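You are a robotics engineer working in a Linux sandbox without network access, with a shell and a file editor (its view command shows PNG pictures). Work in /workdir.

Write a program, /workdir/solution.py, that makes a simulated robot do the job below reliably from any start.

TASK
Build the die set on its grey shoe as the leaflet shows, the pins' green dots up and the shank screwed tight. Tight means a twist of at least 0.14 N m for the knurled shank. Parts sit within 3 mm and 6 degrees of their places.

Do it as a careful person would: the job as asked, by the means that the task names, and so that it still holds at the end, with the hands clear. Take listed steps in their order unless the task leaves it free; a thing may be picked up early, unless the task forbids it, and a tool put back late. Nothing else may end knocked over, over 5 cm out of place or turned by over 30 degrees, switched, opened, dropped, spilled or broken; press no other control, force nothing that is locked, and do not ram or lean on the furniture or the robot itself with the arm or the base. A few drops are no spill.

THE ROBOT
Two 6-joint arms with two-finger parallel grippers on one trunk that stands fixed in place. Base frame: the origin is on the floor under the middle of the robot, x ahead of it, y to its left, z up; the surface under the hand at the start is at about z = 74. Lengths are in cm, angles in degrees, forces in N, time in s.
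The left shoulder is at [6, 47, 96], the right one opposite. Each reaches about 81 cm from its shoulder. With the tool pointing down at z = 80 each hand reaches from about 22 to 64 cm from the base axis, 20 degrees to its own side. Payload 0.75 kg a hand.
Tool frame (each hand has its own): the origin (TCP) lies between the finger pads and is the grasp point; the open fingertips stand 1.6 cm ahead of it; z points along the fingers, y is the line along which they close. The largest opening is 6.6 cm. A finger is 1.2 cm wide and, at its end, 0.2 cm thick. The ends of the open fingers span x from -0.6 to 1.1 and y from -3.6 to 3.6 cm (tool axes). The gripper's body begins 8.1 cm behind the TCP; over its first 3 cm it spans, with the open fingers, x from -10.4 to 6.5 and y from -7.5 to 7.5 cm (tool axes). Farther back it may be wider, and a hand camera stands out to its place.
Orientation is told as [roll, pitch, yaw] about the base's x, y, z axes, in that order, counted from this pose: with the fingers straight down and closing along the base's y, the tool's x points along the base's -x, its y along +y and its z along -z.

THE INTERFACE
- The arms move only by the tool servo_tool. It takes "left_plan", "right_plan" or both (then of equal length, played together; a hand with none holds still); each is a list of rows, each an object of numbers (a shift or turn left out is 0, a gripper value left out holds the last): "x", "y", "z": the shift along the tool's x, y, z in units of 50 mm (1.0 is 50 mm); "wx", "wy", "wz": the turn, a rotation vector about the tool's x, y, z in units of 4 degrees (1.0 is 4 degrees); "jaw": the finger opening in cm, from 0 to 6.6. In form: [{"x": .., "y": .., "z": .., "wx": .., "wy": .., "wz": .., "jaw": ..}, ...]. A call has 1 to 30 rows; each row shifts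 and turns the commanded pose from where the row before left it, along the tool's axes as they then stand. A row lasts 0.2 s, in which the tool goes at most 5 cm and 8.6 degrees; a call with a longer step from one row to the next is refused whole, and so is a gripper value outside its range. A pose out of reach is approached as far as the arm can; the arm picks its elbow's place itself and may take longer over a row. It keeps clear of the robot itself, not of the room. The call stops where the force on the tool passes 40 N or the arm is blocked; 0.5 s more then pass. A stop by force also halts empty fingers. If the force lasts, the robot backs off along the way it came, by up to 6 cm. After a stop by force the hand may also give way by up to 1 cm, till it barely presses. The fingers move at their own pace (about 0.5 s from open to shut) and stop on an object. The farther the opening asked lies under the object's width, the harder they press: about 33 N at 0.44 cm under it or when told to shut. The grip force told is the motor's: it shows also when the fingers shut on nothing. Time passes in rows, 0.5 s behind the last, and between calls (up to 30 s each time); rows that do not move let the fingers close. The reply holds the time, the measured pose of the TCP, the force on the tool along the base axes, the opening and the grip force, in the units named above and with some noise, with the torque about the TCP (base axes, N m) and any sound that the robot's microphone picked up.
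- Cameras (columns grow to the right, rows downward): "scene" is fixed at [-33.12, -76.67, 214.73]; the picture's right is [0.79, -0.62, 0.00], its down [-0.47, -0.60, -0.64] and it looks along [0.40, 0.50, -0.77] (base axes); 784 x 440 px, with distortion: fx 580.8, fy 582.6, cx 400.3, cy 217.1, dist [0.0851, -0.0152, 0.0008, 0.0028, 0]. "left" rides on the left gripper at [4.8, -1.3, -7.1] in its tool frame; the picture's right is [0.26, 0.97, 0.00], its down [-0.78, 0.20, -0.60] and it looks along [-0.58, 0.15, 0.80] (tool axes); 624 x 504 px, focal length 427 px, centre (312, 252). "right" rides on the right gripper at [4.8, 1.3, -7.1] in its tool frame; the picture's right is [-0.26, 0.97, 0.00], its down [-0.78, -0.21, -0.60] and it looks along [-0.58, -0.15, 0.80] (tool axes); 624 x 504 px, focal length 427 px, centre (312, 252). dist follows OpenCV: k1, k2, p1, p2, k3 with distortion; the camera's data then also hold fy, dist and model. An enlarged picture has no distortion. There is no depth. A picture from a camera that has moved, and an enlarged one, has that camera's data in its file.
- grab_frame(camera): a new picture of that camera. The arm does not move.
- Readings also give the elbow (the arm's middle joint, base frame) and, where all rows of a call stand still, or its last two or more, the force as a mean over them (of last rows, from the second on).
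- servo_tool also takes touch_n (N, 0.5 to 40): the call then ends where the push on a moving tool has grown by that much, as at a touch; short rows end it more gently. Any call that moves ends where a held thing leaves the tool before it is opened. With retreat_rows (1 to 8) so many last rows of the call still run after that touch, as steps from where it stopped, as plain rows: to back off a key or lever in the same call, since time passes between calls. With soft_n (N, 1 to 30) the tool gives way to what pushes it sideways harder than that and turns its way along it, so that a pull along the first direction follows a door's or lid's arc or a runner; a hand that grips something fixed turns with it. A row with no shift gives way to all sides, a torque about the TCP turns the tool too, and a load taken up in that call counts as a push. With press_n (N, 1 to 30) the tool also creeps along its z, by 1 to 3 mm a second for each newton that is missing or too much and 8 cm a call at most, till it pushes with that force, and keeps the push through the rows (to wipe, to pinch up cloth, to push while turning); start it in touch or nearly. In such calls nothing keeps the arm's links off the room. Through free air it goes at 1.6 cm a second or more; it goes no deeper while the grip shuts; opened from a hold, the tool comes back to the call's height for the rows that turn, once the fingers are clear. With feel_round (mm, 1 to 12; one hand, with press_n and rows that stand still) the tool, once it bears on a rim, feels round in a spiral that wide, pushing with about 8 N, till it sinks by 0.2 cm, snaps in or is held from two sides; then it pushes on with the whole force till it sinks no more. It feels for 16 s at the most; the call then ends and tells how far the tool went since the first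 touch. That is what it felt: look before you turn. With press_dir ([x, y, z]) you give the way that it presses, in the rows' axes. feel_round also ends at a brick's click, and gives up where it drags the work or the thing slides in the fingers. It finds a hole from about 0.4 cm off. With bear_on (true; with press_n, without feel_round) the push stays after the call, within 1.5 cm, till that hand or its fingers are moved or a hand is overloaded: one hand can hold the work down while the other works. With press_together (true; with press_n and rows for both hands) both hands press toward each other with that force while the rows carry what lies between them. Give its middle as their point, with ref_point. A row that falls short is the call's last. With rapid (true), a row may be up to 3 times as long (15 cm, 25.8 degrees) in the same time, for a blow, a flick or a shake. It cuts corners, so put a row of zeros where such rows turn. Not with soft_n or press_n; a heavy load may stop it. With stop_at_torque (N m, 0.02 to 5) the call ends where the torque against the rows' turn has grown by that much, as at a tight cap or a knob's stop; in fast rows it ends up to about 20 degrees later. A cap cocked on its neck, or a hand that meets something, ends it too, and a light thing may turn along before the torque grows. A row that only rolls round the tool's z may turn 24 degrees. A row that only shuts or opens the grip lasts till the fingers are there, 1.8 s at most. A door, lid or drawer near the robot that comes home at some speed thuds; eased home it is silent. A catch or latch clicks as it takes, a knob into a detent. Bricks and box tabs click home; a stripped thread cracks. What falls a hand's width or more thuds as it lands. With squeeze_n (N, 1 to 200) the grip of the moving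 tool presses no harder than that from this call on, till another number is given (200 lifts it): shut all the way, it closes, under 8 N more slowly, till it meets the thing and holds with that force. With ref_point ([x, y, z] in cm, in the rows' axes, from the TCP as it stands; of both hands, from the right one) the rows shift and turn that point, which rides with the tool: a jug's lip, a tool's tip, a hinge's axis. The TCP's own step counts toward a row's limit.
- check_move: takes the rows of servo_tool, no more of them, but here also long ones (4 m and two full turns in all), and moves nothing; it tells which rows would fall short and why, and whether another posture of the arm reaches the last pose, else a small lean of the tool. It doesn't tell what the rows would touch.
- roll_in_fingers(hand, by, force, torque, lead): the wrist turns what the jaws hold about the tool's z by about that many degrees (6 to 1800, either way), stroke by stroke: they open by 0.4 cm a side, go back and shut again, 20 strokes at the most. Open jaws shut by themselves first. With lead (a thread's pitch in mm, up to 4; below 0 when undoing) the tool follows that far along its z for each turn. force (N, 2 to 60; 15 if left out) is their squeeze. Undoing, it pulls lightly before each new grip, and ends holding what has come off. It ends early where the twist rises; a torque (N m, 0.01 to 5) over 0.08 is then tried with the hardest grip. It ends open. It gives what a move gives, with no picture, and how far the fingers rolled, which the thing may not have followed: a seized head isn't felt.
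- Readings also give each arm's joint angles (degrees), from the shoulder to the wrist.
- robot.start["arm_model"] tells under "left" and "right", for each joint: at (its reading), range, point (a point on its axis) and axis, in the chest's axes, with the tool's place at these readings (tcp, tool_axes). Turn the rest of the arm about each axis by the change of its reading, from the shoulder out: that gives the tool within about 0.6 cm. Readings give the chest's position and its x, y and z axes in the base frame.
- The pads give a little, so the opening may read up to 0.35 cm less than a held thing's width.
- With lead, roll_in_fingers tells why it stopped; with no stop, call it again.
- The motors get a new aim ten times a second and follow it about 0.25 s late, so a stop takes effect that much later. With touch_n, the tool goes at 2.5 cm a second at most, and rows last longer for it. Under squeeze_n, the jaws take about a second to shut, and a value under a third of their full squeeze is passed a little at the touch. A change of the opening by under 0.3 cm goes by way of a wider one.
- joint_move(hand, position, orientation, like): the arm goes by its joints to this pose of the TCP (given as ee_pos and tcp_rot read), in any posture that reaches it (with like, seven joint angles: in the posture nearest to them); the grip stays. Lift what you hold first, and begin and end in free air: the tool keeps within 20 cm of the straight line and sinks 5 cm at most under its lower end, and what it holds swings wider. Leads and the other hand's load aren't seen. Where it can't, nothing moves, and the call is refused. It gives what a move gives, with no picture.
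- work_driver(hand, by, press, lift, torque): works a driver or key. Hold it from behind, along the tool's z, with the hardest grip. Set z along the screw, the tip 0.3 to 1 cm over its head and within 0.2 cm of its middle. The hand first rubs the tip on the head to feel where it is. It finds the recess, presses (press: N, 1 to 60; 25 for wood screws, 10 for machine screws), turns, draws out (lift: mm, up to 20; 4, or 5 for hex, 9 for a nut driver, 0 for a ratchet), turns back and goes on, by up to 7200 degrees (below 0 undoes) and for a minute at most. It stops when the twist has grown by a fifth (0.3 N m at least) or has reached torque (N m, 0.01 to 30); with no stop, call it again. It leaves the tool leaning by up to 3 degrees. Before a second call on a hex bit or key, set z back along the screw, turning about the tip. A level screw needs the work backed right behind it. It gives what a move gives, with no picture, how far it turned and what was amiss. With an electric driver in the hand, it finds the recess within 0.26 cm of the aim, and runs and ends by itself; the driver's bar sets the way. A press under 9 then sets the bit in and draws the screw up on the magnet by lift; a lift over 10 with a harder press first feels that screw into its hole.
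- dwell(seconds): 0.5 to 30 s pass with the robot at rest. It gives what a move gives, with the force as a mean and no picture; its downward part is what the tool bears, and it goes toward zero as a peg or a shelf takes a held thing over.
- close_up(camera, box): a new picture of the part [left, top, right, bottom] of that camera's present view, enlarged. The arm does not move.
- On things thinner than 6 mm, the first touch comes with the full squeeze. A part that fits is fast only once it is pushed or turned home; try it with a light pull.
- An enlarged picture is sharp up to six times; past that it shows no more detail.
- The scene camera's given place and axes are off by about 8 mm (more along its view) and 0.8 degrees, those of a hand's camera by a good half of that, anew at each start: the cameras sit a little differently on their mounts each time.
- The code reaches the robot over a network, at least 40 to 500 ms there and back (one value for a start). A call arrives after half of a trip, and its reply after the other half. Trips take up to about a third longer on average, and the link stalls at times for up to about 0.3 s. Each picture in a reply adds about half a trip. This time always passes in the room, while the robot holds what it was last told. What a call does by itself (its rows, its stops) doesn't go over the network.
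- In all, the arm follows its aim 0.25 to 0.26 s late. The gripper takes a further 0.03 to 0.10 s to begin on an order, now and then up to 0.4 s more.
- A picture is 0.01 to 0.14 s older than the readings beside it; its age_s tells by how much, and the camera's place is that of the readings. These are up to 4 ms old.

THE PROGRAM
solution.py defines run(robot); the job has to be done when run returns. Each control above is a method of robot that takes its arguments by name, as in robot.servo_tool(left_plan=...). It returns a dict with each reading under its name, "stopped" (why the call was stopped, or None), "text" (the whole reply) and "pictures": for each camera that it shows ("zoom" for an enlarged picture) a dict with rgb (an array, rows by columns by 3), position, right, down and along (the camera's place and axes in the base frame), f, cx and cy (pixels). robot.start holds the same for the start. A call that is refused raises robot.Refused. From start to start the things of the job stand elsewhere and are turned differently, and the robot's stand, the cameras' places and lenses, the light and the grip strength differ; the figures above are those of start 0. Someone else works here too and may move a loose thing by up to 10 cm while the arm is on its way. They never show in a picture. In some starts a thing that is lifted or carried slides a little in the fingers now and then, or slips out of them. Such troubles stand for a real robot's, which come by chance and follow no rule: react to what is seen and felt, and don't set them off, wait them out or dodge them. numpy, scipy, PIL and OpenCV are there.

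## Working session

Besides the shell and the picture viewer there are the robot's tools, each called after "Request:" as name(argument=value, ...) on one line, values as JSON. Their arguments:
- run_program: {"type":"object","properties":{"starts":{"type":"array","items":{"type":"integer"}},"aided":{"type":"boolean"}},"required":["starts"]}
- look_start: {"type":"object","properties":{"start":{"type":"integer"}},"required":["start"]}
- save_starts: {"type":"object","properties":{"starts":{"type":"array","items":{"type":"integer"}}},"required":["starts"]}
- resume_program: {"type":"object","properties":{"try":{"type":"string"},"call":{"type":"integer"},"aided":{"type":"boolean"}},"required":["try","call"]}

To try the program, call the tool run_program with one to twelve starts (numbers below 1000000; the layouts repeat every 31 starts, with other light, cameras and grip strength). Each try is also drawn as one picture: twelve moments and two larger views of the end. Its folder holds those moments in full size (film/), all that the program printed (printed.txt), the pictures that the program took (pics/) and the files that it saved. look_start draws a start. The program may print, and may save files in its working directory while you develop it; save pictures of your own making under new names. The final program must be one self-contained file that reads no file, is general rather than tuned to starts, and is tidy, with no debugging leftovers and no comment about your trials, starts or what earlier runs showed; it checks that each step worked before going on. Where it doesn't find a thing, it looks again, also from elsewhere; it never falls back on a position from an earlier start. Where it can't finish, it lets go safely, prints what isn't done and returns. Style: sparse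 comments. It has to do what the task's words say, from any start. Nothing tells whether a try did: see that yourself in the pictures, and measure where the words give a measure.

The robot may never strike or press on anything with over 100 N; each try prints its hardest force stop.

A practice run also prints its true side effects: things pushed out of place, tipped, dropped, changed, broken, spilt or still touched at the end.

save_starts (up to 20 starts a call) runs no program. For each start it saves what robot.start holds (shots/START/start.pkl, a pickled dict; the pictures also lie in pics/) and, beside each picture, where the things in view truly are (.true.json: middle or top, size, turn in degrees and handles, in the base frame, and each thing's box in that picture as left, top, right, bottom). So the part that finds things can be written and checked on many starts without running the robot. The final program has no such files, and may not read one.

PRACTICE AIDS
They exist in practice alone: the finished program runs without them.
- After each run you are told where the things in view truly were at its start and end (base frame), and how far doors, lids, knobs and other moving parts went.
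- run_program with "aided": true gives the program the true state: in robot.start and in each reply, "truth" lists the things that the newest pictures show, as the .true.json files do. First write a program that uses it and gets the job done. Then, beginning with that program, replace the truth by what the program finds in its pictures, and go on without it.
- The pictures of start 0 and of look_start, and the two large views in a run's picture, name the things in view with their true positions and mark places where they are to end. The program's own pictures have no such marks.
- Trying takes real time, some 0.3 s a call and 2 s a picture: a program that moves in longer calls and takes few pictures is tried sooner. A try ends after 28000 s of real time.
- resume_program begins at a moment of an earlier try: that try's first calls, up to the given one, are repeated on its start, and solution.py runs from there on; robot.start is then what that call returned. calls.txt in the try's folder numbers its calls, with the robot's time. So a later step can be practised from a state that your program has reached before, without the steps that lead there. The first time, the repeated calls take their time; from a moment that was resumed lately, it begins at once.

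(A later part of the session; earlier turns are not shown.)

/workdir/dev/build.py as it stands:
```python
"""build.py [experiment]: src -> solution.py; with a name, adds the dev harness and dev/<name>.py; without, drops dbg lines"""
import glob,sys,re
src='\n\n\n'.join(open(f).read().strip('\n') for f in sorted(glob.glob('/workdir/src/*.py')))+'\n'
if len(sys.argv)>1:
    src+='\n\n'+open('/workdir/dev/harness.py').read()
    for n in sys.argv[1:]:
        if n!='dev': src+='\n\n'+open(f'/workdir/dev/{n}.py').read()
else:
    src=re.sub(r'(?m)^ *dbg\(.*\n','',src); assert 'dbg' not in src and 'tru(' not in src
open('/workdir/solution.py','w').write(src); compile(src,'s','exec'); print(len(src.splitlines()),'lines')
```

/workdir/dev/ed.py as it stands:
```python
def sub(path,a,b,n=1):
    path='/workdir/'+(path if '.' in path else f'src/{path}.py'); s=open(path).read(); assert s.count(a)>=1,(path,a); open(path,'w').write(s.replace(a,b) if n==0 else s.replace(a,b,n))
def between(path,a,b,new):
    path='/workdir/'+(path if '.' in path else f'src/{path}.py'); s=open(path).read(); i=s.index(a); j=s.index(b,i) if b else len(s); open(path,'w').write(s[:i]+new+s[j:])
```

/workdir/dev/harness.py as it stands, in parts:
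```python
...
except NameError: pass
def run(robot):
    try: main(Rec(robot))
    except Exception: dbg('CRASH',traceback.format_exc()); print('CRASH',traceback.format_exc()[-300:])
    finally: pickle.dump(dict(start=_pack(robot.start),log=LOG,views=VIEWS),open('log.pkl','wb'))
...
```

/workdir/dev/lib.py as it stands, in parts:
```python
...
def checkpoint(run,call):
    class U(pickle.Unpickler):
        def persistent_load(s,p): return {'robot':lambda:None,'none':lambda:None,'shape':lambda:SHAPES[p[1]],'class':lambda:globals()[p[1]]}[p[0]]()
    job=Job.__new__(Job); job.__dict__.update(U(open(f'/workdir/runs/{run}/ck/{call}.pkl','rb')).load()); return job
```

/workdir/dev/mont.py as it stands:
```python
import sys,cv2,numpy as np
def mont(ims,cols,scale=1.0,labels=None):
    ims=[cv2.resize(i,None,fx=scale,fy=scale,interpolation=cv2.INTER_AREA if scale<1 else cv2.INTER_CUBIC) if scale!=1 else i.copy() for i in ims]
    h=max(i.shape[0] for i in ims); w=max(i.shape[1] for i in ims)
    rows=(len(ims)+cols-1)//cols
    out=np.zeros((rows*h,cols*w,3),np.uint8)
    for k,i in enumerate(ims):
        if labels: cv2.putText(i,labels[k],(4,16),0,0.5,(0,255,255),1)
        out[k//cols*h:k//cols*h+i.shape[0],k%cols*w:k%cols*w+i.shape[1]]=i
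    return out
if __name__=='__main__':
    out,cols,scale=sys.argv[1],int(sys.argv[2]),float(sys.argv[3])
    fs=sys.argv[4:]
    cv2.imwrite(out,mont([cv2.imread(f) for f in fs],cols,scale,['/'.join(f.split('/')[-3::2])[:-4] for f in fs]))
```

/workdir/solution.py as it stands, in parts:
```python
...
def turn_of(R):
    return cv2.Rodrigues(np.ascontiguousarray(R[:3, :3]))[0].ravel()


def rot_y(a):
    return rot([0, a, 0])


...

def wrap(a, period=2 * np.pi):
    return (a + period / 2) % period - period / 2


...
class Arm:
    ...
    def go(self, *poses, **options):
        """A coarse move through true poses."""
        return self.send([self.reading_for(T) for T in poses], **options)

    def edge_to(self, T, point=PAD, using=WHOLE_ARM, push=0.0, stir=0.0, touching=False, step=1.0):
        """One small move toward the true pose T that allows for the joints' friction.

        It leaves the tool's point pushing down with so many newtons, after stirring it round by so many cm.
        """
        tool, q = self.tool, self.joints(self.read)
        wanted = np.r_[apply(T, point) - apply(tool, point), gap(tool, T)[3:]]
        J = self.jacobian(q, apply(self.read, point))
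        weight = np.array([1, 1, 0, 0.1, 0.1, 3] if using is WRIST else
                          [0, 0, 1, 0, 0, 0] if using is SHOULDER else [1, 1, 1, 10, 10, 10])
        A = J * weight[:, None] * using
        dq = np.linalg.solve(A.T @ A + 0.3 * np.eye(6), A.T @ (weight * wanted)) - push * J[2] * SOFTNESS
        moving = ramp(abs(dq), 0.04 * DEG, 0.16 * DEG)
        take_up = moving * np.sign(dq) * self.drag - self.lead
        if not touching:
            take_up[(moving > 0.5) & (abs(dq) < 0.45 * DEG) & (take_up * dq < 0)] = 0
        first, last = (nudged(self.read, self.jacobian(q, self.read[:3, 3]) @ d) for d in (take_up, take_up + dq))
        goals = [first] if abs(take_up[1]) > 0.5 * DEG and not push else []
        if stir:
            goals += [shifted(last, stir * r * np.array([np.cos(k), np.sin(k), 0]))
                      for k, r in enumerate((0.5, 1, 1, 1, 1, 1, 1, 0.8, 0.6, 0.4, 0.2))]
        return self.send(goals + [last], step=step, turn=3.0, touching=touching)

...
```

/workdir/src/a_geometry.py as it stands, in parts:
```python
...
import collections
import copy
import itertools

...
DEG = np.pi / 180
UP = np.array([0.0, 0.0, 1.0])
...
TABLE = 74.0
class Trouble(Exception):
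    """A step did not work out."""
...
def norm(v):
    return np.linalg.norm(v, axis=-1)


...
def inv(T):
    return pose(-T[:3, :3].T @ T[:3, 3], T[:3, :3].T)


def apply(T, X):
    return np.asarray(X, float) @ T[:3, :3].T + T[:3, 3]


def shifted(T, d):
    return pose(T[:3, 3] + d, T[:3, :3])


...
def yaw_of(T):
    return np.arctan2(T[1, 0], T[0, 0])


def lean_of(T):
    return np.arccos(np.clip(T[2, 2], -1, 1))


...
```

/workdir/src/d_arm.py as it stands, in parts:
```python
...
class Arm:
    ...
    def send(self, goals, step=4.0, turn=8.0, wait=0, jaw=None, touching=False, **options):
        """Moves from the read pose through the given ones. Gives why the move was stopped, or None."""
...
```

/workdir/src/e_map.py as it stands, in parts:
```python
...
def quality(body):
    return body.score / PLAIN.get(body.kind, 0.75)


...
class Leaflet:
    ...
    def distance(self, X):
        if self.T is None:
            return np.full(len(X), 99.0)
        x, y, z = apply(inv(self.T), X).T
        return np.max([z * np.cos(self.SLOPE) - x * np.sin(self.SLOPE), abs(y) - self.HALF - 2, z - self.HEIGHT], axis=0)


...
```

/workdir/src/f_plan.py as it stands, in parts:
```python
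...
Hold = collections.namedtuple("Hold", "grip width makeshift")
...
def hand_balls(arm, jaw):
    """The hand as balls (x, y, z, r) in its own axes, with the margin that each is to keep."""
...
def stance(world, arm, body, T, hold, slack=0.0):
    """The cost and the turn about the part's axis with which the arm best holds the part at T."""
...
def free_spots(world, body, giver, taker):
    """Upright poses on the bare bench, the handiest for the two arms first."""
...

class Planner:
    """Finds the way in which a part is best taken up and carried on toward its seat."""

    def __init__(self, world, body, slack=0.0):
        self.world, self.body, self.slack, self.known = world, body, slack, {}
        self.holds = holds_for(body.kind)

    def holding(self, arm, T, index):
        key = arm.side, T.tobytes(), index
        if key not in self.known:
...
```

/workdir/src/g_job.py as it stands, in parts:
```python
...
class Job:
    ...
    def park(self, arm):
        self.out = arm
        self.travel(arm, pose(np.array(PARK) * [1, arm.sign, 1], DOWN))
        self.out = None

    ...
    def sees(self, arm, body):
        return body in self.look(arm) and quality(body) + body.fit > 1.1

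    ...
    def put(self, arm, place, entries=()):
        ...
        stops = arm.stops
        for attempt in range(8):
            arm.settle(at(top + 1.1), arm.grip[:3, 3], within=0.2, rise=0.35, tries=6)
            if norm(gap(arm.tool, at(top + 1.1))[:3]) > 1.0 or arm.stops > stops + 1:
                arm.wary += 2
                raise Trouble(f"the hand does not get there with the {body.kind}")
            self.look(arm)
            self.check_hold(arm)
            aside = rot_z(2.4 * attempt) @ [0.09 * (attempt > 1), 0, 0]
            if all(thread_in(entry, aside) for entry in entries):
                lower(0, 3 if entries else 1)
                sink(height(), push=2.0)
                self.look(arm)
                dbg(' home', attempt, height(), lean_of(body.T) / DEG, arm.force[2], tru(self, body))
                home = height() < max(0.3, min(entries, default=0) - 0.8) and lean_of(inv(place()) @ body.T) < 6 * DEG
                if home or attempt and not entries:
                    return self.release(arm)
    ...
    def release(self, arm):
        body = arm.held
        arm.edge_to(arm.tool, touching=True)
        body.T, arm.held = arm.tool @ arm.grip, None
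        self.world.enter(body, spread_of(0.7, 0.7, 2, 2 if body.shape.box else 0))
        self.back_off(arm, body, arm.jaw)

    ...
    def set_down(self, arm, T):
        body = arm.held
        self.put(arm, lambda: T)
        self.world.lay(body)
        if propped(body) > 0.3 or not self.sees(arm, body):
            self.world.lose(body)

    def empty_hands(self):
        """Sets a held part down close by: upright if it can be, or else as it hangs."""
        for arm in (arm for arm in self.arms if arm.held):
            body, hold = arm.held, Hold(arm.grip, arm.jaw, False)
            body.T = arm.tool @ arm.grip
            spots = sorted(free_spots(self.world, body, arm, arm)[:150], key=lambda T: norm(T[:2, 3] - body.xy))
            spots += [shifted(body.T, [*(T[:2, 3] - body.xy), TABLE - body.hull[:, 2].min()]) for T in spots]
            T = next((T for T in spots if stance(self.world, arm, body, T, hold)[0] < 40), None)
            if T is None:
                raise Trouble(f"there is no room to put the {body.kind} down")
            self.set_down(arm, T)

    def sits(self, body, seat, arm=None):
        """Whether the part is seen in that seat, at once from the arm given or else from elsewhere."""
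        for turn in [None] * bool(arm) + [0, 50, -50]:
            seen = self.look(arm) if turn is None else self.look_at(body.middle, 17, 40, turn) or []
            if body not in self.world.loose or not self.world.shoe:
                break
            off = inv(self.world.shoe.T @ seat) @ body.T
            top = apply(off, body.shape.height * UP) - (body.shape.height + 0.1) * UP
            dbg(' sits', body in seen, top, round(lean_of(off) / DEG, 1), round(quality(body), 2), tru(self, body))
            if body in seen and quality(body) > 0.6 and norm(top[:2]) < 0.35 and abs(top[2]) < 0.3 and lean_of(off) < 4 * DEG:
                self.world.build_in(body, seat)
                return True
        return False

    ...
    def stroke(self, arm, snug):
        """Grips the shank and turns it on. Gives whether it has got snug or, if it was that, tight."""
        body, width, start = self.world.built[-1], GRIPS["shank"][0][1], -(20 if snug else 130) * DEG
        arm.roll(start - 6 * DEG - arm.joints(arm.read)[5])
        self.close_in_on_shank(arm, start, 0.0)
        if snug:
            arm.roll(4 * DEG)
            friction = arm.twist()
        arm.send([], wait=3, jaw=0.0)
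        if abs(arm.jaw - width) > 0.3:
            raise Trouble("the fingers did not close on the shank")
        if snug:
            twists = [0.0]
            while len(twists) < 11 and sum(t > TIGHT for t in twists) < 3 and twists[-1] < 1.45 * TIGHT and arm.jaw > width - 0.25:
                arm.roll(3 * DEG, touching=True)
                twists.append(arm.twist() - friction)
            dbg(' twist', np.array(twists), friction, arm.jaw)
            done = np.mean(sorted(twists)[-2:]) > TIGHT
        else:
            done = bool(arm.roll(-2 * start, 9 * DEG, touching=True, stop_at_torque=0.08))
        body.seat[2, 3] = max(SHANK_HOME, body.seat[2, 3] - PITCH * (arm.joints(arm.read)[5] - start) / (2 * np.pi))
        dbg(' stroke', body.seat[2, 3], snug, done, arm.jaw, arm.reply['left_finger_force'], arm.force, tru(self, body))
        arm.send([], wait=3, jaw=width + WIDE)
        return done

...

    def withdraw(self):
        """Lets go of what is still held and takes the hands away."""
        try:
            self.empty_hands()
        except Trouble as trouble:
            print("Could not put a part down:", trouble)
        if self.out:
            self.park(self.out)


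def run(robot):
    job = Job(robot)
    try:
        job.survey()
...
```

```bash
cd /workdir; grep -H " twist" runs/02[5-9]*/dbg.txt runs/030*/dbg.txt | sed -E 's/runs.//; s/.dbg.txt//; s/([0-9]\.[0-9]{3})[0-9]+/\1/g; s/ +/ /g' | cut -c1-150; tail -22 runs/030_start184/dbg.txt | cut -c1-170; cat runs/030_start184/printed.txt | tail
```

```text
025_start103:[564] twist 0.092 0.035 3.55
025_start103:[568] twist 0.196 0.035 3.55
025_start103:[572] twist 0.206 0.035 3.55
025_start117:[580] twist 0.231 -0.020 3.53
025_start125:[614] twist 0.179 -0.015 3.51
025_start125:[618] twist 0.201 -0.015 3.48
025_start128:[577] twist 0.110 -0.013 3.57
025_start128:[581] twist 0.214 -0.013 3.55
026_start119:[552] twist 0.101 -0.000 3.55
026_start119:[556] twist 0.251 -0.000 3.55
026_start127:[713] twist 0.056 0.002 3.52
026_start127:[717] twist 0.186 0.002 3.52
026_start127:[721] twist 0.212 0.002 3.5
026_start134:[500] twist 0.161 0.055 3.5
026_start134:[504] twist 0.215 0.055 3.5
026_start135:[491] twist 0.116 0.000 3.47
026_start135:[495] twist 0.238 0.000 3.47
026_start136:[517] twist 0.176 0.047 3.53
026_start136:[521] twist 0.244 0.047 3.53
026_start138:[670] twist 0.105 -0.001 3.47
026_start138:[674] twist 0.165 -0.001 3.47
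026_start138:[678] twist 0.262 -0.001 3.47
027_start142:[703] twist [0. 0.13 0.25 0.24 0.27] 0.020 3.56
028_start143:[703] twist [0. 0.04 0.14 0.18 0.2 0.21 0.26 0.35] 0.033 3.51
029_start155:[618] twist [0. 0.14 0.23 0.29 0.3 ] 0.000 3.5
029_start157:[533] twist [0. 0.16 0.18 0.22 0.26 0.27] 0.032 3.53
029_start160:[583] twist [0. 0.11 0.22 0.27 0.27] 0.004 3.55
029_start161:[566] twist [0. 0.1 0.3] 0.000 3.5
029_start161:[589] twist [0. 0.18 0.3 ] -0.026 3.47
029_start168:[563] twist [0. 0.19 0.27 0.26 0.26] -0.010 3.43
029_start175:[512] twist [0. 0.13 0.16 0.17 0.22 0.27 0.29] 0.033 3.51
029_start176:[560] twist [0. 0.1 0.15 0.21 0.22 0.22] 0.028 3.54
030_start177:[525] twist [0. 0.2 0.26 0.25] 0.023 3.53
030_start182:[629] twist [0. 0.17 0.14 0.22 0.27 0.27] -0.006 3.49
030_start183:[560] twist [0. 0.04 0.22 0.21 0.23] 0.033 3.51
030_start184:[580] twist [0. 0.06 0.11 0.14 0.14 0.1 0.03 0.14 0.17 0.2 0.22] 0.032 3.43
030_start185:[495] twist [0. 0.15 0.19 0.18 0.26 0.27 0.27] -0.001 3.52
[479] PIC left 1.1s plate:0.90/0.92 bush:0.95/0.71 bush:0.97/0.87 shank:0.83/0.93 pin:0.92/0.94 | absent []
[479]  sits True [-0.07 -0.08  0.12] 1.0 1.28 ([41.9, 15.5, 83.8], [81.3, 86.2], 0, -118.0)
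[481] PIC left 0.5s plate:0.92/0.95 bush:0.93/0.68 bush:0.97/0.66 shank:0.79/0.72 pin:0.89/1.00 | absent []
[483] PIC left 0.3s plate:0.88/0.94 bush:0.97/0.84 shank:0.81/0.75 pin:0.92/0.88 | absent []
[486] PIC left 0.8s shoe:0.86/0.64 plate:0.77/0.92 bush:0.80/0.95 shank:0.83/0.83 pin:0.84/1.00 post:0.84/0.83 | absent []
[490]  stroke 7.191668035900098 False False 3.54 32.7 [ 0.  -0.3  2.8] ([41.9, 15.5, 83.8], [81.3, 86.2], 0, -118.0)
[493] PIC left 0.8s shoe:0.86/0.96 plate:0.74/0.58 shank:0.83/0.81 pin:0.84/1.00 post:0.82/0.85 | absent []
[496]  stroke 7.083639316796236 False False 3.43 33.7 [ 1.8 -2.7  0.1] ([41.8, 15.5, 83.7], [81.2, 86.1], 0, -17.0)
[499] PIC left 0.8s shoe:0.84/1.00 plate:0.74/0.53 shank:0.82/0.65 pin:0.81/1.00 post:0.82/0.82 | absent []
[505]  stroke 6.975162640537252 False False 3.54 32.9 [-1.4  1.   0.3] ([41.8, 15.5, 83.5], [81.1, 86.0], 0, 84.0)
[508] PIC left 0.4s shoe:0.85/0.95 plate:0.76/0.58 bush:0.87/0.95 shank:0.82/0.83 pin:0.83/1.00 post:0.81/0.84 | absent []
[514]  stroke 6.867249745686244 False False 3.54 33.1 [-2.3  2.3  0.5] ([41.8, 15.5, 83.4], [81.0, 85.9], 0, -176.0)
[517] PIC left 0.3s shoe:0.85/0.89 plate:0.80/0.79 shank:0.82/0.85 pin:0.81/1.00 post:0.86/0.84 | absent []
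[523]  stroke 6.759098296073089 False False 3.5 32.6 [ 4.5 -4.5 -0.4] ([41.9, 15.5, 83.3], [80.9, 85.8], 0, -73.0)
[526] PIC left 0.5s shoe:0.84/0.97 shank:0.82/0.45 pin:0.77/0.68 post:0.70/0.80 | absent []
[530] STOPPED stopped in row 17 (left hand): the torque grew by the amount asked; the commanded pose is now the measured one
[530]  stroke 6.700712939071868 False True 3.5 33.0 [-2.1  2.8 -1. ] ([41.7, 15.6, 83.2], [80.8, 85.7], 0, 27.0)
[533] PIC left 0.7s plate:0.76/0.79 bush:0.80/0.76 shank:0.82/0.80 pin:0.84/0.70 | absent []
[580]  twist [0.   0.06 0.11 0.14 0.14 0.1  0.03 0.14 0.17 0.2  0.22] 0.03200494711860338 3.43
[580]  stroke 6.7 True True 3.43 29.8 [-0.7 -0.5 -0.6] ([41.9, 15.4, 83.2], [80.7, 85.6], 0, -110.0)
[584] PIC left 0.3s plate:0.91/0.63 bush:0.96/0.79 bush:0.97/0.77 shank:0.86/0.72 | absent []
[584]  screwed ([41.8, 15.5, 83.2], [80.7, 85.6], 0, -127.0)
The die set is built and its shank is tight.
```

```bash
cd /workdir/dev; python3 - <<'E'
from ed import *
sub('g_job','len(twists) < 11','len(twists) < 16')
sub('g_job','quality(body) + body.fit > 1.1','quality(body) + body.fit > (0.9 if lean_of(body.T) < 0.3 else 1.1)')
sub('g_job','[0.09 * (attempt > 1), 0, 0]','[(0.05 + 0.02 * attempt) * (attempt > 1), 0, 0]')
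between('g_job','    def empty_hands(self):','    def sits(self','''    def empty_hands(self):
        for arm in (arm for arm in self.arms if arm.held):
            T = resting_place(self.world, arm)
            if T is None:
                arm.wary = 0.0
                raise Trouble(f"there is no room to put the {arm.held.kind} down")
            self.set_down(arm, T)

''')
sub('f_plan','''class Planner:
''','''def resting_place(world, arm):
    """A pose close by in which the arm can let go of its part: upright if it can be, or else as it hangs."""
    body, hold = arm.held, Hold(arm.grip, arm.jaw, False)
    body.T = arm.tool @ arm.grip
    spots = sorted(free_spots(world, body, arm, arm)[:150], key=lambda T: norm(T[:2, 3] - body.xy))
    spots += [shifted(body.T, [*(T[:2, 3] - body.xy), 0]) for T in spots]
    lowest = np.vstack([body.shape.hull, apply(inv(arm.grip), hand_balls(arm, arm.jaw)[:12, :3] + 0.1 * UP)])
    for slack, T in itertools.product((0.0, 1.5), spots):
        T = shifted(T, (TABLE - apply(T, lowest)[:, 2].min()) * UP)
        clear = all(other.distance(apply(T, lowest)).min() > 1.0 for other in world.bodies if other is not body)
        if clear and stance(world, arm, body, T, hold, slack)[0] < 40 + 40 * slack:
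            return T
    return None


class Planner:
''')
between('g_job','    def withdraw(self):','def run(robot)','''    def withdraw(self):
        """Lets go of what is still held, on whatever is below it if need be, and takes the hands away."""
        with contextlib.suppress(Trouble):
            self.empty_hands()
        for arm in (arm for arm in self.arms if arm.held):
            drop = apply(arm.tool @ arm.grip, arm.held.shape.hull)[:, 2].min() - TABLE
            arm.send([shifted(arm.read, -drop * UP)], step=0.5, touch_n=10)
            self.release(arm)
        if self.out:
            self.park(self.out)


''')
sub('a_geometry','import copy\n','import contextlib\nimport copy\n')
E
cd ..; python3 - <<'E'
import sys; sys.path.insert(0,'dev')
from lib import *
for c in (367,1007,1201,1384,1564):
    job=checkpoint('030_start178',c); arm=job.arms[0]; t=time.time()
    T=resting_place(job.world,arm); print(c,T[:3,3],yaw_of(T)/DEG,lean_of(T)/DEG,arm.grip[:3,3],time.time()-t)
E
grep -n "def go\|\.go(\|swing(\|turn_of(" src/*.py; awk 'length>125{print FILENAME": "FNR": "length}' src/*.py
```

```text
367 [47. 22. 74.] 0.0 0.0 [-0.05   0.038  4.389] 0.2083141803741455
1007 [47.    26.    74.063] 0.0 0.0 [-0.047  0.024  1.684] 0.6035377979278564
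1201 [47. 26. 74.] 0.0 0.0 [-0.143  0.033  1.832] 0.6522910594940186
1384 [47.    26.    74.055] 0.0 0.0 [0.148 0.033 1.738] 0.6472043991088867
1564 [47.    26.    74.796] 0.0 0.0 [-0.12   0.026  0.951] 0.6802897453308105
src/a_geometry.py:35:def turn_of(R):
src/a_geometry.py:47:def swing(a, b):
src/a_geometry.py:84:    return np.r_[B[:3, 3] - A[:3, 3], turn_of(B[:3, :3] @ A[:3, :3].T)]
src/d_arm.py:146:    def go(self, *poses, **options):
src/c_view.py: 170: 130
src/d_arm.py: 199: 126
src/e_map.py: 147: 127
src/e_map.py: 420: 127
src/e_map.py: 473: 127
src/f_plan.py: 202: 126
src/g_job.py: 218: 176
src/g_job.py: 226: 126
src/g_job.py: 233: 134
src/g_job.py: 298: 126
src/g_job.py: 322: 267
src/g_job.py: 382: 131
```

```bash
cd /workdir; cat dev/x_drop.py; cd dev; python3 - <<'E'
from ed import *
between('d_arm','    def go(self','    def edge_to','')
between('a_geometry','def swing','def wrap','')
between('a_geometry','def turn_of','def rot_y','')
sub('a_geometry','turn_of(B[:3, :3] @ A[:3, :3].T)','cv2.Rodrigues(B[:3, :3] @ A[:3, :3].T)[0].ravel()')
E
cd ..; python3 dev/build.py dev; python3 -m pyflakes solution.py 2>&1 | head
```

```text
_call=Arm.call; _D={'rng':None,'n':collections.Counter()}
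P_DROP=dict(button=.3,post=.4,pin=.3,spring=.15,bush=.2,plate=.25,punch=.35,shank=.5)
def _c(arm,name,**k):
    rng=_D['rng']=_D['rng'] or np.random.default_rng(int(abs(arm.robot.start['left_ee_pos'][0])*1000+abs(arm.robot.start['pictures']['left']['position'][1])*977))
    rows=k.get(arm.side+'_plan',[])
    if arm.held and len(rows)>=9 and sum(abs(r.get('x',0))+abs(r.get('y',0)) for r in rows)>2 and not _D['n'][arm.held.kind] and rng.random()<P_DROP[arm.held.kind]:
        _D['n'][arm.held.kind]+=1; j=int(rng.integers(1,len(rows)-2)); rows=[dict(r) for r in rows[:j+2]]+[{'x':0.}]*2+[{'jaw':0.}]*4
        rows[j]['jaw']=min(6.6,arm.jaw+.6); dbg('DROP',arm.held.kind,j)
        r=_call(arm,name,**{arm.side+'_plan':rows[:30]}); r['stopped']='drop'; return r
    return _call(arm,name,**k)
Arm.call=_c
1964 lines
python3.13: No module named pyflakes
```

Request:
run_program(starts=[178,180,190,191], aided=true)

```text
start 178: the program ran to its end; ended at 887 s after 609 calls; force stops 0; side effects: none; picture: runs/031_start178/film.png
truly, at the start (base frame, cm): passed pin middle [37.4, -5.4, 77.6], turned -117.0 degrees; die spring middle [55.2, 42.9, 75.1], turned -14.0 degrees; guide bush middle [33.6, 4.0, 75.0], turned 100.0 degrees; passed pin middle [59.0, 2.4, 77.6], turned 134.0 degrees; die spring middle [55.7, 31.3, 75.1], turned 127.0 degrees; guide bush middle [44.1, 37.4, 75.0], turned 113.0 degrees; die button middle [28.0, -8.1, 78.1], turned -83.0 degrees; stop post middle [29.4, -20.0, 78.6], turned -83.0 degrees; top plate middle [49.9, -25.6, 75.1], turned 7.0 degrees; round punch middle [32.2, 15.9, 76.4], turned 96.0 degrees; knurled shank middle [45.0, -4.5, 76.4], turned 140.0 degrees; punch holder middle [28.7, -14.1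, 76.0], turned -83.0 degrees; die shoe middle [45.1, 10.5, 75.2], turned -90.0 degrees; spool carton middle [35.6, -50.5, 75.6], turned -87.0 degrees
truly, at the end (base frame, cm): passed pin middle [46.7, 4.9, 78.1], turned -107.0 degrees; die spring middle [46.8, 16.1, 77.6], turned -34.0 degrees; guide bush middle [46.7, 4.9, 79.7], turned 111.0 degrees; passed pin middle [46.8, 16.1, 78.1], turned 135.0 degrees; die spring middle [46.8, 4.9, 77.6], turned 95.0 degrees; guide bush middle [46.9, 16.1, 79.7], turned 87.0 degrees; die button middle [46.8, 10.5, 76.6], turned -57.0 degrees; stop post middle [42.0, 10.5, 77.1], turned -59.0 degrees; top plate middle [46.8, 10.6, 80.4], turned 89.0 degrees; knurled shank middle [46.8, 10.6, 83.2], turned 161.0 degrees; spool carton middle [35.6, -50.5, 75.6], turned -87.0 degrees; card box left inner wall middle [41.6, -62.6, 74.1], turned to 0.0 degrees (shut 90.0, open 0.0); card box left front ear middle [31.9, -70.0, 74.1], turned to 0.0 degrees (shut 90.0, open 0.0); card box left wall top middle [41.6, -66.0, 74.1], turned to 0.0 degrees (shut 90.0, open 0.0); punch holder middle [28.7, -14.0, 76.0], turned -83.0 degrees; card box left outer wall middle [41.6, -69.5, 74.1], turned to 0.0 degrees (shut 90.0, open 0.0)
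truly, parts that move: card box left inner wall turns from 90 (shut) to 0 (open) degrees: 0 at the start, 0 to 0 on the way, 0 at the end; card box left front ear turns from 90 (shut) to 0 (open) degrees: 0 at the start, 0 to 0 on the way, 0 at the end; card box left wall top turns from 90 (shut) to 0 (open) degrees: 0 at the start, 0 to 0 on the way, 0 at the end; card box left outer wall turns from 90 (shut) to 0 (open) degrees: 0 at the start, 0 to 0 on the way, 0 at the end
The die set is built and its shank is tight.

start 180: the program ran to its end; ended at 912 s after 593 calls; force stops 0; side effects: none; picture: runs/031_start180/film.png
truly, at the start (base frame, cm): passed pin middle [53.9, 7.0, 77.6], turned 100.0 degrees; die spring middle [27.0, 19.9, 75.1], turned -141.0 degrees; guide bush middle [57.4, 35.1, 75.0], turned 6.0 degrees; passed pin middle [28.8, 48.9, 77.6], turned 89.0 degrees; die spring middle [30.3, 37.5, 75.1], turned -42.0 degrees; guide bush middle [48.2, 43.7, 75.0], turned -141.0 degrees; die button middle [31.5, -0.2, 78.1], turned -93.0 degrees; stop post middle [30.9, -12.2, 78.6], turned -93.0 degrees; top plate middle [50.2, -9.6, 75.1], turned -72.0 degrees; round punch middle [58.8, -2.5, 76.4], turned 98.0 degrees; knurled shank middle [24.4, 11.9, 76.4], turned -128.0 degrees; punch holder middle [31.2, -6.2, 76.0], turned -93.0 degrees; die shoe middle [40.1, 15.5, 75.2], turned -90.0 degrees; leaflet middle [72.3, 15.3, 87.3], turned -90.0 degrees
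truly, at the end (base frame, cm): passed pin middle [41.7, 9.9, 78.1], turned 90.0 degrees; guide bush middle [41.7, 9.9, 79.7], turned 4.0 degrees; passed pin middle [41.8, 21.1, 78.1], turned 50.0 degrees; guide bush middle [41.9, 21.1, 79.7], turned 180.0 degrees; stop post middle [37.0, 15.5, 77.1], turned -79.0 degrees; top plate middle [41.8, 15.5, 80.4], turned -91.0 degrees; knurled shank middle [41.8, 15.5, 83.2], turned -138.0 degrees; spool carton middle [30.6, -45.5, 75.6], turned -87.0 degrees; card box left inner wall middle [36.6, -57.6, 74.1], turned to 0.0 degrees (shut 90.0, open 0.0); card box left wall top middle [36.6, -61.0, 74.1], turned to 0.0 degrees (shut 90.0, open 0.0); card box left front ear middle [26.9, -65.0, 74.1], turned to 0.0 degrees (shut 90.0, open 0.0); card box left outer wall middle [36.6, -64.5, 74.1], turned to 0.0 degrees (shut 90.0, open 0.0); card box left back ear middle [46.3, -65.0, 74.1], turned to 0.0 degrees (shut 90.0, open 0.0)
truly, parts that move: card box left inner wall turns from 90 (shut) to 0 (open) degrees: 0 at the start, 0 to 0 on the way, 0 at the end; card box left wall top turns from 90 (shut) to 0 (open) degrees: 0 at the start, 0 to 0 on the way, 0 at the end; card box left outer wall turns from 90 (shut) to 0 (open) degrees: 0 at the start, 0 to 0 on the way, 0 at the end; card box left back ear turns from 90 (shut) to 0 (open) degrees: 0 at the start, 0 to 0 on the way, 0 at the end; card box left front ear turns from 90 (shut) to 0 (open) degrees: 0 at the start, 0 to 0 on the way, 0 at the end
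The die set is built and its shank is tight.

start 190: the program ran to its end; ended at 1066 s after 649 calls; force stops 0; side effects: none; picture: runs/031_start190/film.png
truly, at the start (base frame, cm): passed pin middle [57.9, 39.5, 77.6], turned 177.0 degrees; die spring middle [39.2, 30.2, 75.1], turned -52.0 degrees; passed pin middle [61.1, 10.8, 77.6], turned 174.0 degrees; die spring middle [62.5, 17.8, 75.1], turned 146.0 degrees; guide bush middle [50.9, 22.9, 75.0], turned -180.0 degrees; die button middle [39.9, -8.8, 78.1], turned -96.0 degrees; stop post middle [38.6, -20.7, 78.6], turned -96.0 degrees; top plate middle [60.7, -22.3, 75.1], turned -176.0 degrees; round punch middle [45.8, -14.0, 76.4], turned -177.0 degrees; knurled shank middle [34.9, 20.2, 76.4], turned -177.0 degrees; punch holder middle [39.3, -14.8, 76.0], turned -96.0 degrees; die shoe middle [45.1, 10.5, 75.2], turned -90.0 degrees
truly, at the end (base frame, cm): passed pin middle [46.8, 16.1, 78.1], turned 146.0 degrees; guide bush middle [46.9, 16.1, 79.7], turned 66.0 degrees; passed pin middle [46.8, 4.9, 78.1], turned 151.0 degrees; die spring middle [46.8, 4.9, 77.6], turned 126.0 degrees; guide bush middle [46.7, 4.9, 79.7], turned 157.0 degrees; stop post middle [42.0, 10.5, 77.1], turned -71.0 degrees; top plate middle [46.8, 10.5, 80.4], turned -91.0 degrees; knurled shank middle [46.8, 10.5, 83.2], turned 131.0 degrees; spool carton middle [35.6, -50.5, 75.6], turned -87.0 degrees; card box left inner wall middle [41.6, -62.6, 74.1], turned to 0.0 degrees (shut 90.0, open 0.0); card box left front ear middle [31.9, -70.0, 74.1], turned to 0.0 degrees (shut 90.0, open 0.0); card box left wall top middle [41.6, -66.0, 74.1], turned to 0.0 degrees (shut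 90.0, open 0.0); card box left outer wall middle [41.6, -69.5, 74.1], turned to 0.0 degrees (shut 90.0, open 0.0)
truly, parts that move: card box left inner wall turns from 90 (shut) to 0 (open) degrees: 0 at the start, 0 to 0 on the way, 0 at the end; card box left front ear turns from 90 (shut) to 0 (open) degrees: 0 at the start, 0 to 0 on the way, 0 at the end; card box left wall top turns from 90 (shut) to 0 (open) degrees: 0 at the start, 0 to 0 on the way, 0 at the end; card box left outer wall turns from 90 (shut) to 0 (open) degrees: 0 at the start, 0 to 0 on the way, 0 at the end
The die set is built and its shank is tight.

start 191: the program ran to its end; ended at 699 s after 504 calls; force stops 0; side effects: none; picture: runs/031_start191/film.png
truly, at the start (base frame, cm): passed pin middle [28.6, 20.9, 77.6], turned 129.0 degrees; die spring middle [40.3, -1.2, 75.1], turned 96.0 degrees; guide bush middle [25.5, 29.0, 75.0], turned 127.0 degrees; passed pin middle [57.8, 13.8, 77.6], turned 116.0 degrees; die spring middle [50.7, 30.3, 75.1], turned -137.0 degrees; guide bush middle [26.1, 45.7, 75.0], turned -49.0 degrees; stop post middle [29.8, -16.2, 78.6], turned -91.0 degrees; top plate middle [53.3, -5.7, 75.1], turned 50.0 degrees; round punch middle [27.6, 3.1, 76.4], turned -52.0 degrees; knurled shank middle [40.7, -20.5, 76.4], turned 124.0 degrees; punch holder middle [30.0, -10.2, 76.0], turned -91.0 degrees; die shoe middle [40.1, 15.5, 75.2], turned -90.0 degrees; leaflet middle [72.0, 5.4, 87.3], turned -90.0 degrees
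truly, at the end (base frame, cm): passed pin middle [41.9, 21.1, 78.1], turned 138.0 degrees; die spring middle [41.8, 9.9, 77.6], turned 95.0 degrees; guide bush middle [41.7, 9.9, 79.7], turned 115.0 degrees; passed pin middle [41.8, 9.9, 78.1], turned 95.0 degrees; guide bush middle [41.9, 21.1, 79.7], turned -90.0 degrees; stop post middle [37.0, 15.5, 77.1], turned -39.0 degrees; top plate middle [41.8, 15.5, 80.4], turned 89.0 degrees; knurled shank middle [41.8, 15.5, 83.2], turned 155.0 degrees; spool carton middle [30.6, -45.5, 75.6], turned -87.0 degrees; card box left inner wall middle [36.6, -57.6, 74.1], turned to 0.0 degrees (shut 90.0, open 0.0); card box left wall top middle [36.6, -61.0, 74.1], turned to 0.0 degrees (shut 90.0, open 0.0); card box left front ear middle [26.9, -65.0, 74.1], turned to 0.0 degrees (shut 90.0, open 0.0); card box left outer wall middle [36.6, -64.5, 74.1], turned to 0.0 degrees (shut 90.0, open 0.0); card box left back ear middle [46.3, -65.0, 74.1], turned to 0.0 degrees (shut 90.0, open 0.0)
truly, parts that move: card box left inner wall turns from 90 (shut) to 0 (open) degrees: 0 at the start, 0 to 0 on the way, 0 at the end; card box left wall top turns from 90 (shut) to 0 (open) degrees: 0 at the start, 0 to 0 on the way, 0 at the end; card box left back ear turns from 90 (shut) to 0 (open) degrees: 0 at the start, 0 to 0 on the way, 0 at the end; card box left front ear turns from 90 (shut) to 0 (open) degrees: 0 at the start, 0 to 0 on the way, 0 at the end; card box left outer wall turns from 90 (shut) to 0 (open) degrees: 0 at the start, 0 to 0 on the way, 0 at the end
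The die set is built and its shank is tight.
```

```bash
cd /workdir; dev/s 031 "twist"; grep -h " home" runs/031*/dbg.txt | wc -l; cp -r src src_031; python3 dev/build.py
```

```text
## 031_start178 [608]  screwed ([46.8, 10.6, 83.2], [80.7, 85.6], 0, 161.0)
[252] SLID spring [0.22 -0.08 0.18 -0.45 -1.31 0.] 0.95
[477] strained 0.1 [('shoe', 0.79, 0.47)]
[477] strained 0.3 [('shoe', 0.68, 0.48)]
[488] strained 0.1 [('shoe', 0.98, 0.4)]
[492] strained 0.1 [('shoe', 0.89, 0.55)]
[604] twist [0. 0.13 0.19 0.21 0.21 0.23] 0.00 3.44
## 031_start180 [592]  screwed ([41.8, 15.5, 83.2], [80.7, 85.6], 0, -138.0)
[97] SLID post [0.01 -0.03 -0.01 3.85 3.38 0.01] 1.07
[174] home 4 0.05 0.22 9.7 ([41.8, 9.9, 78.1], [74.5, 81.7], 0, 90.0)
[588] twist [0. 0.15 0.22 0.24 0.3] -0.03 3.43
## 031_start190 [648]  screwed ([46.8, 10.5, 83.2], [80.7, 85.6], 0, 131.0)
[344] SLID bush [-0.01 0.02 0.11 7.15 5.95 -0.] 1.05
[344] home 1 2.31 8.76 10.0 ([46.9, 4.8, 81.9], [80.5, 83.3], 9, 164.0)
[358] home 2 0.11 0.05 5.9 ([46.7, 5.0, 79.7], [78.7, 80.7], 0, 163.0)
[527] SLID punch [-0. 0. -0.03 3.36 3.96 0.08] 0.77
[580] strained 0.1 [('shoe', 0.91, 0.49)]
[580] strained 0.3 [('shoe', 0.9, 0.49)]
[644] twist [0. 0.11 0.18 0.23 0.24 0.26] -0.00 3.49
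## 031_start191 [503]  screwed ([41.8, 15.5, 83.2], [80.7, 85.6], 0, 155.0)
[309] strained 0.1 [('holder', 0.36, 0.51)]
[395] strained 0.1 [('shoe', 0.8, 0.43)]
[430] strained 0.1 [('shoe', 0.88, 0.5)]
[430] strained 0.3 [('shoe', 0.86, 0.51)]
[437] strained 0.1 [('shoe', 0.88, 0.52)]
[499] twist [0. 0.09 -0. 0.12 0.21 0.3] 0.01 3.43
57
1886 lines
```

View /workdir/runs/031_start191/film.png

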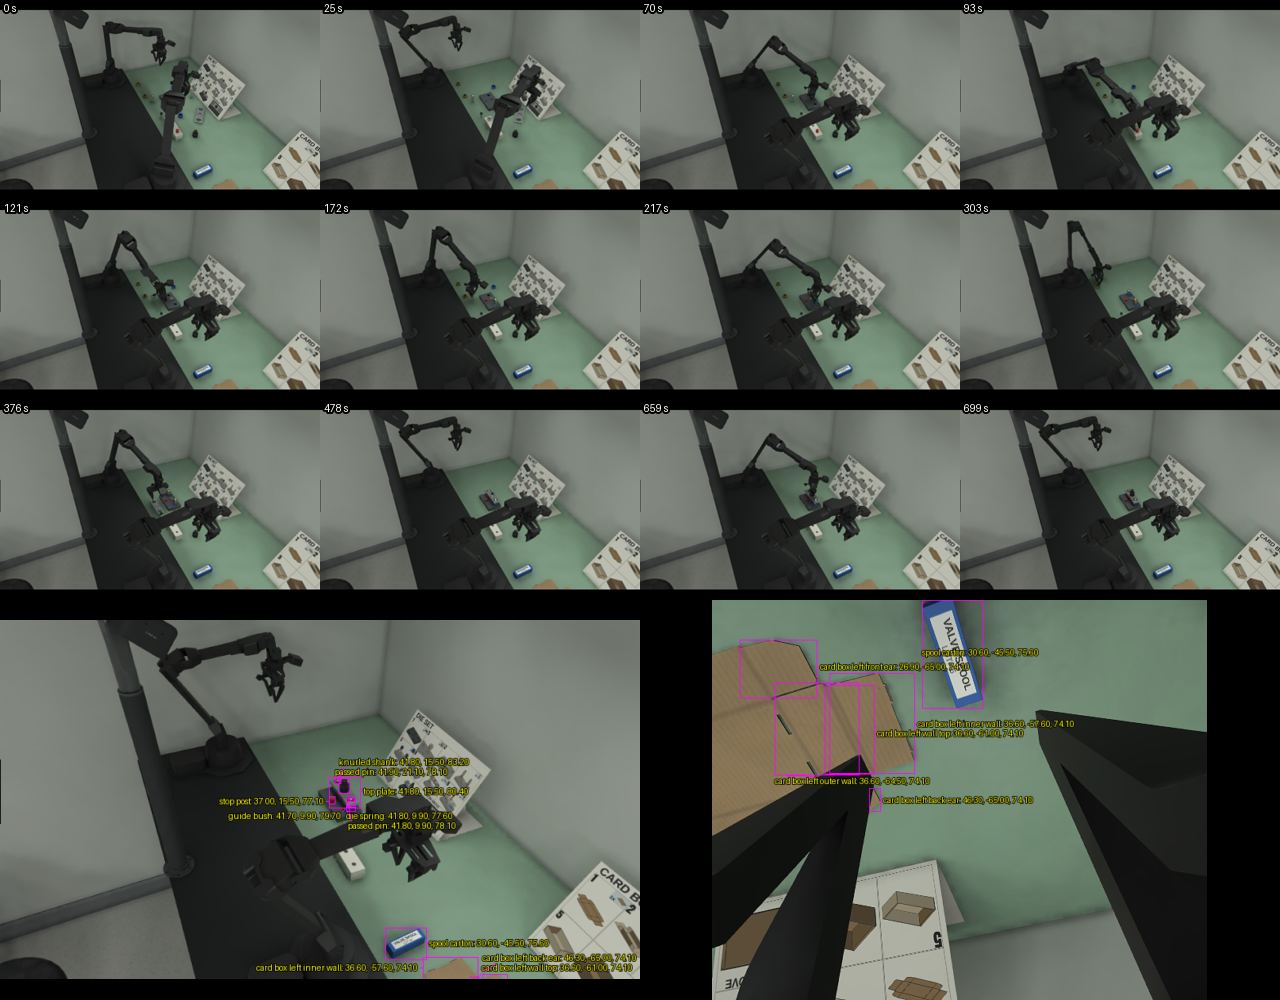

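Request:
run_program(starts=[200,201])

```text
start 200: the program ran to its end; ended at 1082 s after 650 calls; force stops 0; side effects: none; picture: runs/032_start200/film.png
truly, at the start (base frame, cm): passed pin middle [31.8, 31.1, 77.6], turned -103.0 degrees; die spring middle [35.0, 1.6, 75.1], turned 53.0 degrees; guide bush middle [56.3, 26.5, 75.0], turned 59.0 degrees; passed pin middle [61.2, 9.0, 77.6], turned -145.0 degrees; die spring middle [41.1, 13.1, 75.1], turned -37.0 degrees; guide bush middle [42.9, 25.5, 75.0], turned 140.0 degrees; die button middle [35.4, -9.5, 78.1], turned -66.0 degrees; stop post middle [40.3, -20.4, 78.6], turned -66.0 degrees; top plate middle [55.1, -21.1, 75.1], turned -166.0 degrees; round punch middle [58.5, -13.4, 76.4], turned 97.0 degrees; knurled shank middle [51.2, -2.4, 76.4], turned 131.0 degrees; punch holder middle [37.8, -15.0, 76.0], turned -66.0 degrees; die shoe middle [50.1, 10.5, 75.2], turned -90.0 degrees
truly, at the end (base frame, cm): passed pin middle [51.8, 16.1, 78.1], turned -99.0 degrees; guide bush middle [51.7, 4.9, 79.7], turned 44.0 degrees; passed pin middle [51.8, 4.9, 78.1], turned -151.0 degrees; guide bush middle [51.9, 16.1, 79.7], turned 134.0 degrees; stop post middle [47.0, 10.5, 77.1], turned -29.0 degrees; top plate middle [51.8, 10.5, 80.4], turned -91.0 degrees; knurled shank middle [51.8, 10.5, 83.2], turned 145.0 degrees; spool carton middle [40.6, -50.5, 75.6], turned -87.0 degrees; card box left inner wall middle [46.6, -62.6, 74.1], turned to 0.0 degrees (shut 90.0, open 0.0); card box left front ear middle [36.9, -70.0, 74.1], turned to 0.0 degrees (shut 90.0, open 0.0); card box left wall top middle [46.6, -66.0, 74.1], turned to 0.0 degrees (shut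 90.0, open 0.0)
truly, parts that move: card box left inner wall turns from 90 (shut) to 0 (open) degrees: 0 at the start, 0 to 0 on the way, 0 at the end; card box left wall top turns from 90 (shut) to 0 (open) degrees: 0 at the start, 0 to 0 on the way, 0 at the end; card box left front ear turns from 90 (shut) to 0 (open) degrees: 0 at the start, 0 to 0 on the way, 0 at the end
The die set is built and its shank is tight.

start 201: the program ran to its end; ended at 898 s after 265 calls; force stops 0; side effects: none; picture: runs/032_start201/film.png
truly, at the start (base frame, cm): passed pin middle [50.1, 1.4, 77.6], turned 84.0 degrees; die spring middle [49.8, 20.7, 75.1], turned 75.0 degrees; passed pin middle [38.2, 29.9, 77.6], turned -77.0 degrees; die spring middle [26.0, 22.4, 75.1], turned 97.0 degrees; guide bush middle [45.2, 40.6, 75.0], turned 109.0 degrees; die button middle [28.6, -1.7, 78.1], turned -87.0 degrees; stop post middle [29.1, -13.7, 78.6], turned -87.0 degrees; top plate middle [44.4, -18.0, 75.1], turned 88.0 degrees; round punch middle [29.2, 4.5, 76.4], turned 82.0 degrees; knurled shank middle [40.3, 1.3, 76.4], turned 21.0 degrees; punch holder middle [28.9, -7.7, 76.0], turned -87.0 degrees; die shoe middle [40.1, 15.5, 75.2], turned -90.0 degrees
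truly, at the end (base frame, cm): passed pin middle [50.1, 1.4, 77.6], turned 84.0 degrees; die spring middle [49.8, 20.7, 75.1], turned 75.0 degrees; guide bush middle [24.8, 28.8, 75.0], turned -63.0 degrees; passed pin middle [38.2, 29.9, 77.6], turned -77.0 degrees; die spring middle [26.0, 22.4, 75.1], turned 97.0 degrees; guide bush middle [45.2, 40.6, 75.0], turned 109.0 degrees; stop post middle [29.1, -13.7, 78.6], turned -87.0 degrees; top plate middle [44.4, -18.0, 75.1], turned 88.0 degrees; round punch middle [29.2, 4.5, 76.4], turned 82.0 degrees; knurled shank middle [40.3, 1.3, 76.4], turned 21.0 degrees; spool carton middle [30.6, -45.5, 75.6], turned -87.0 degrees; card box left inner wall middle [36.6, -57.6, 74.1], turned to 0.0 degrees (shut 90.0, open 0.0); card box left wall top middle [36.6, -61.0, 74.1], turned to 0.0 degrees (shut 90.0, open 0.0); card box left front ear middle [26.9, -65.0, 74.1], turned to 0.0 degrees (shut 90.0, open 0.0); card box left outer wall middle [36.6, -64.5, 74.1], turned to 0.0 degrees (shut 90.0, open 0.0); card box left back ear middle [46.3, -65.0, 74.1], turned to 0.0 degrees (shut 90.0, open 0.0)
truly, parts that move: card box left inner wall turns from 90 (shut) to 0 (open) degrees: 0 at the start, 0 to 0 on the way, 0 at the end; card box left wall top turns from 90 (shut) to 0 (open) degrees: 0 at the start, 0 to 0 on the way, 0 at the end; card box left outer wall turns from 90 (shut) to 0 (open) degrees: 0 at the start, 0 to 0 on the way, 0 at the end; card box left back ear turns from 90 (shut) to 0 (open) degrees: 0 at the start, 0 to 0 on the way, 0 at the end; card box left front ear turns from 90 (shut) to 0 (open) degrees: 0 at the start, 0 to 0 on the way, 0 at the end
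Stopped, as the button did not get to its place: the button is not where it was. Not done: button, post, pin, pin, spring, spring, bush, bush, plate, punch, shank, tightening the shank.
```

```bash
cd /workdir; ls runs/032_start201/pics | head -40 | tr '\n' ' '; python3 dev/build.py dev; python3 - <<'E'
import sys; sys.path.insert(0,'/workdir/dev')
from lib import *
f=sorted(glob.glob('runs/032_start201/pics/*.png')); print(len(f))
cv2.imwrite('v/a.png',mont([cv2.imread(x) for x in f[13:33]],5,0.6))
E
```

```text
000_left.json 000_left.png 000_right.json 000_right.png 000_scene.json 000_scene.png 004_left.json 004_left.png 006_left.json 006_left.png 008_left.json 008_left.png 011_left.json 011_left.png 013_left.json 013_left.png 017_right.json 017_right.png 020_right.json 020_right.png 022_right.json 022_right.png 024_right.json 024_right.png 027_right.json 027_right.png 032_left.json 032_left.png 035_left.json 035_left.png 051_left.json 051_left.png 055_left.json 055_left.png 058_left.json 058_left.png 061_left.json 061_left.png 064_left.json 064_left.png 1964 lines
127
```

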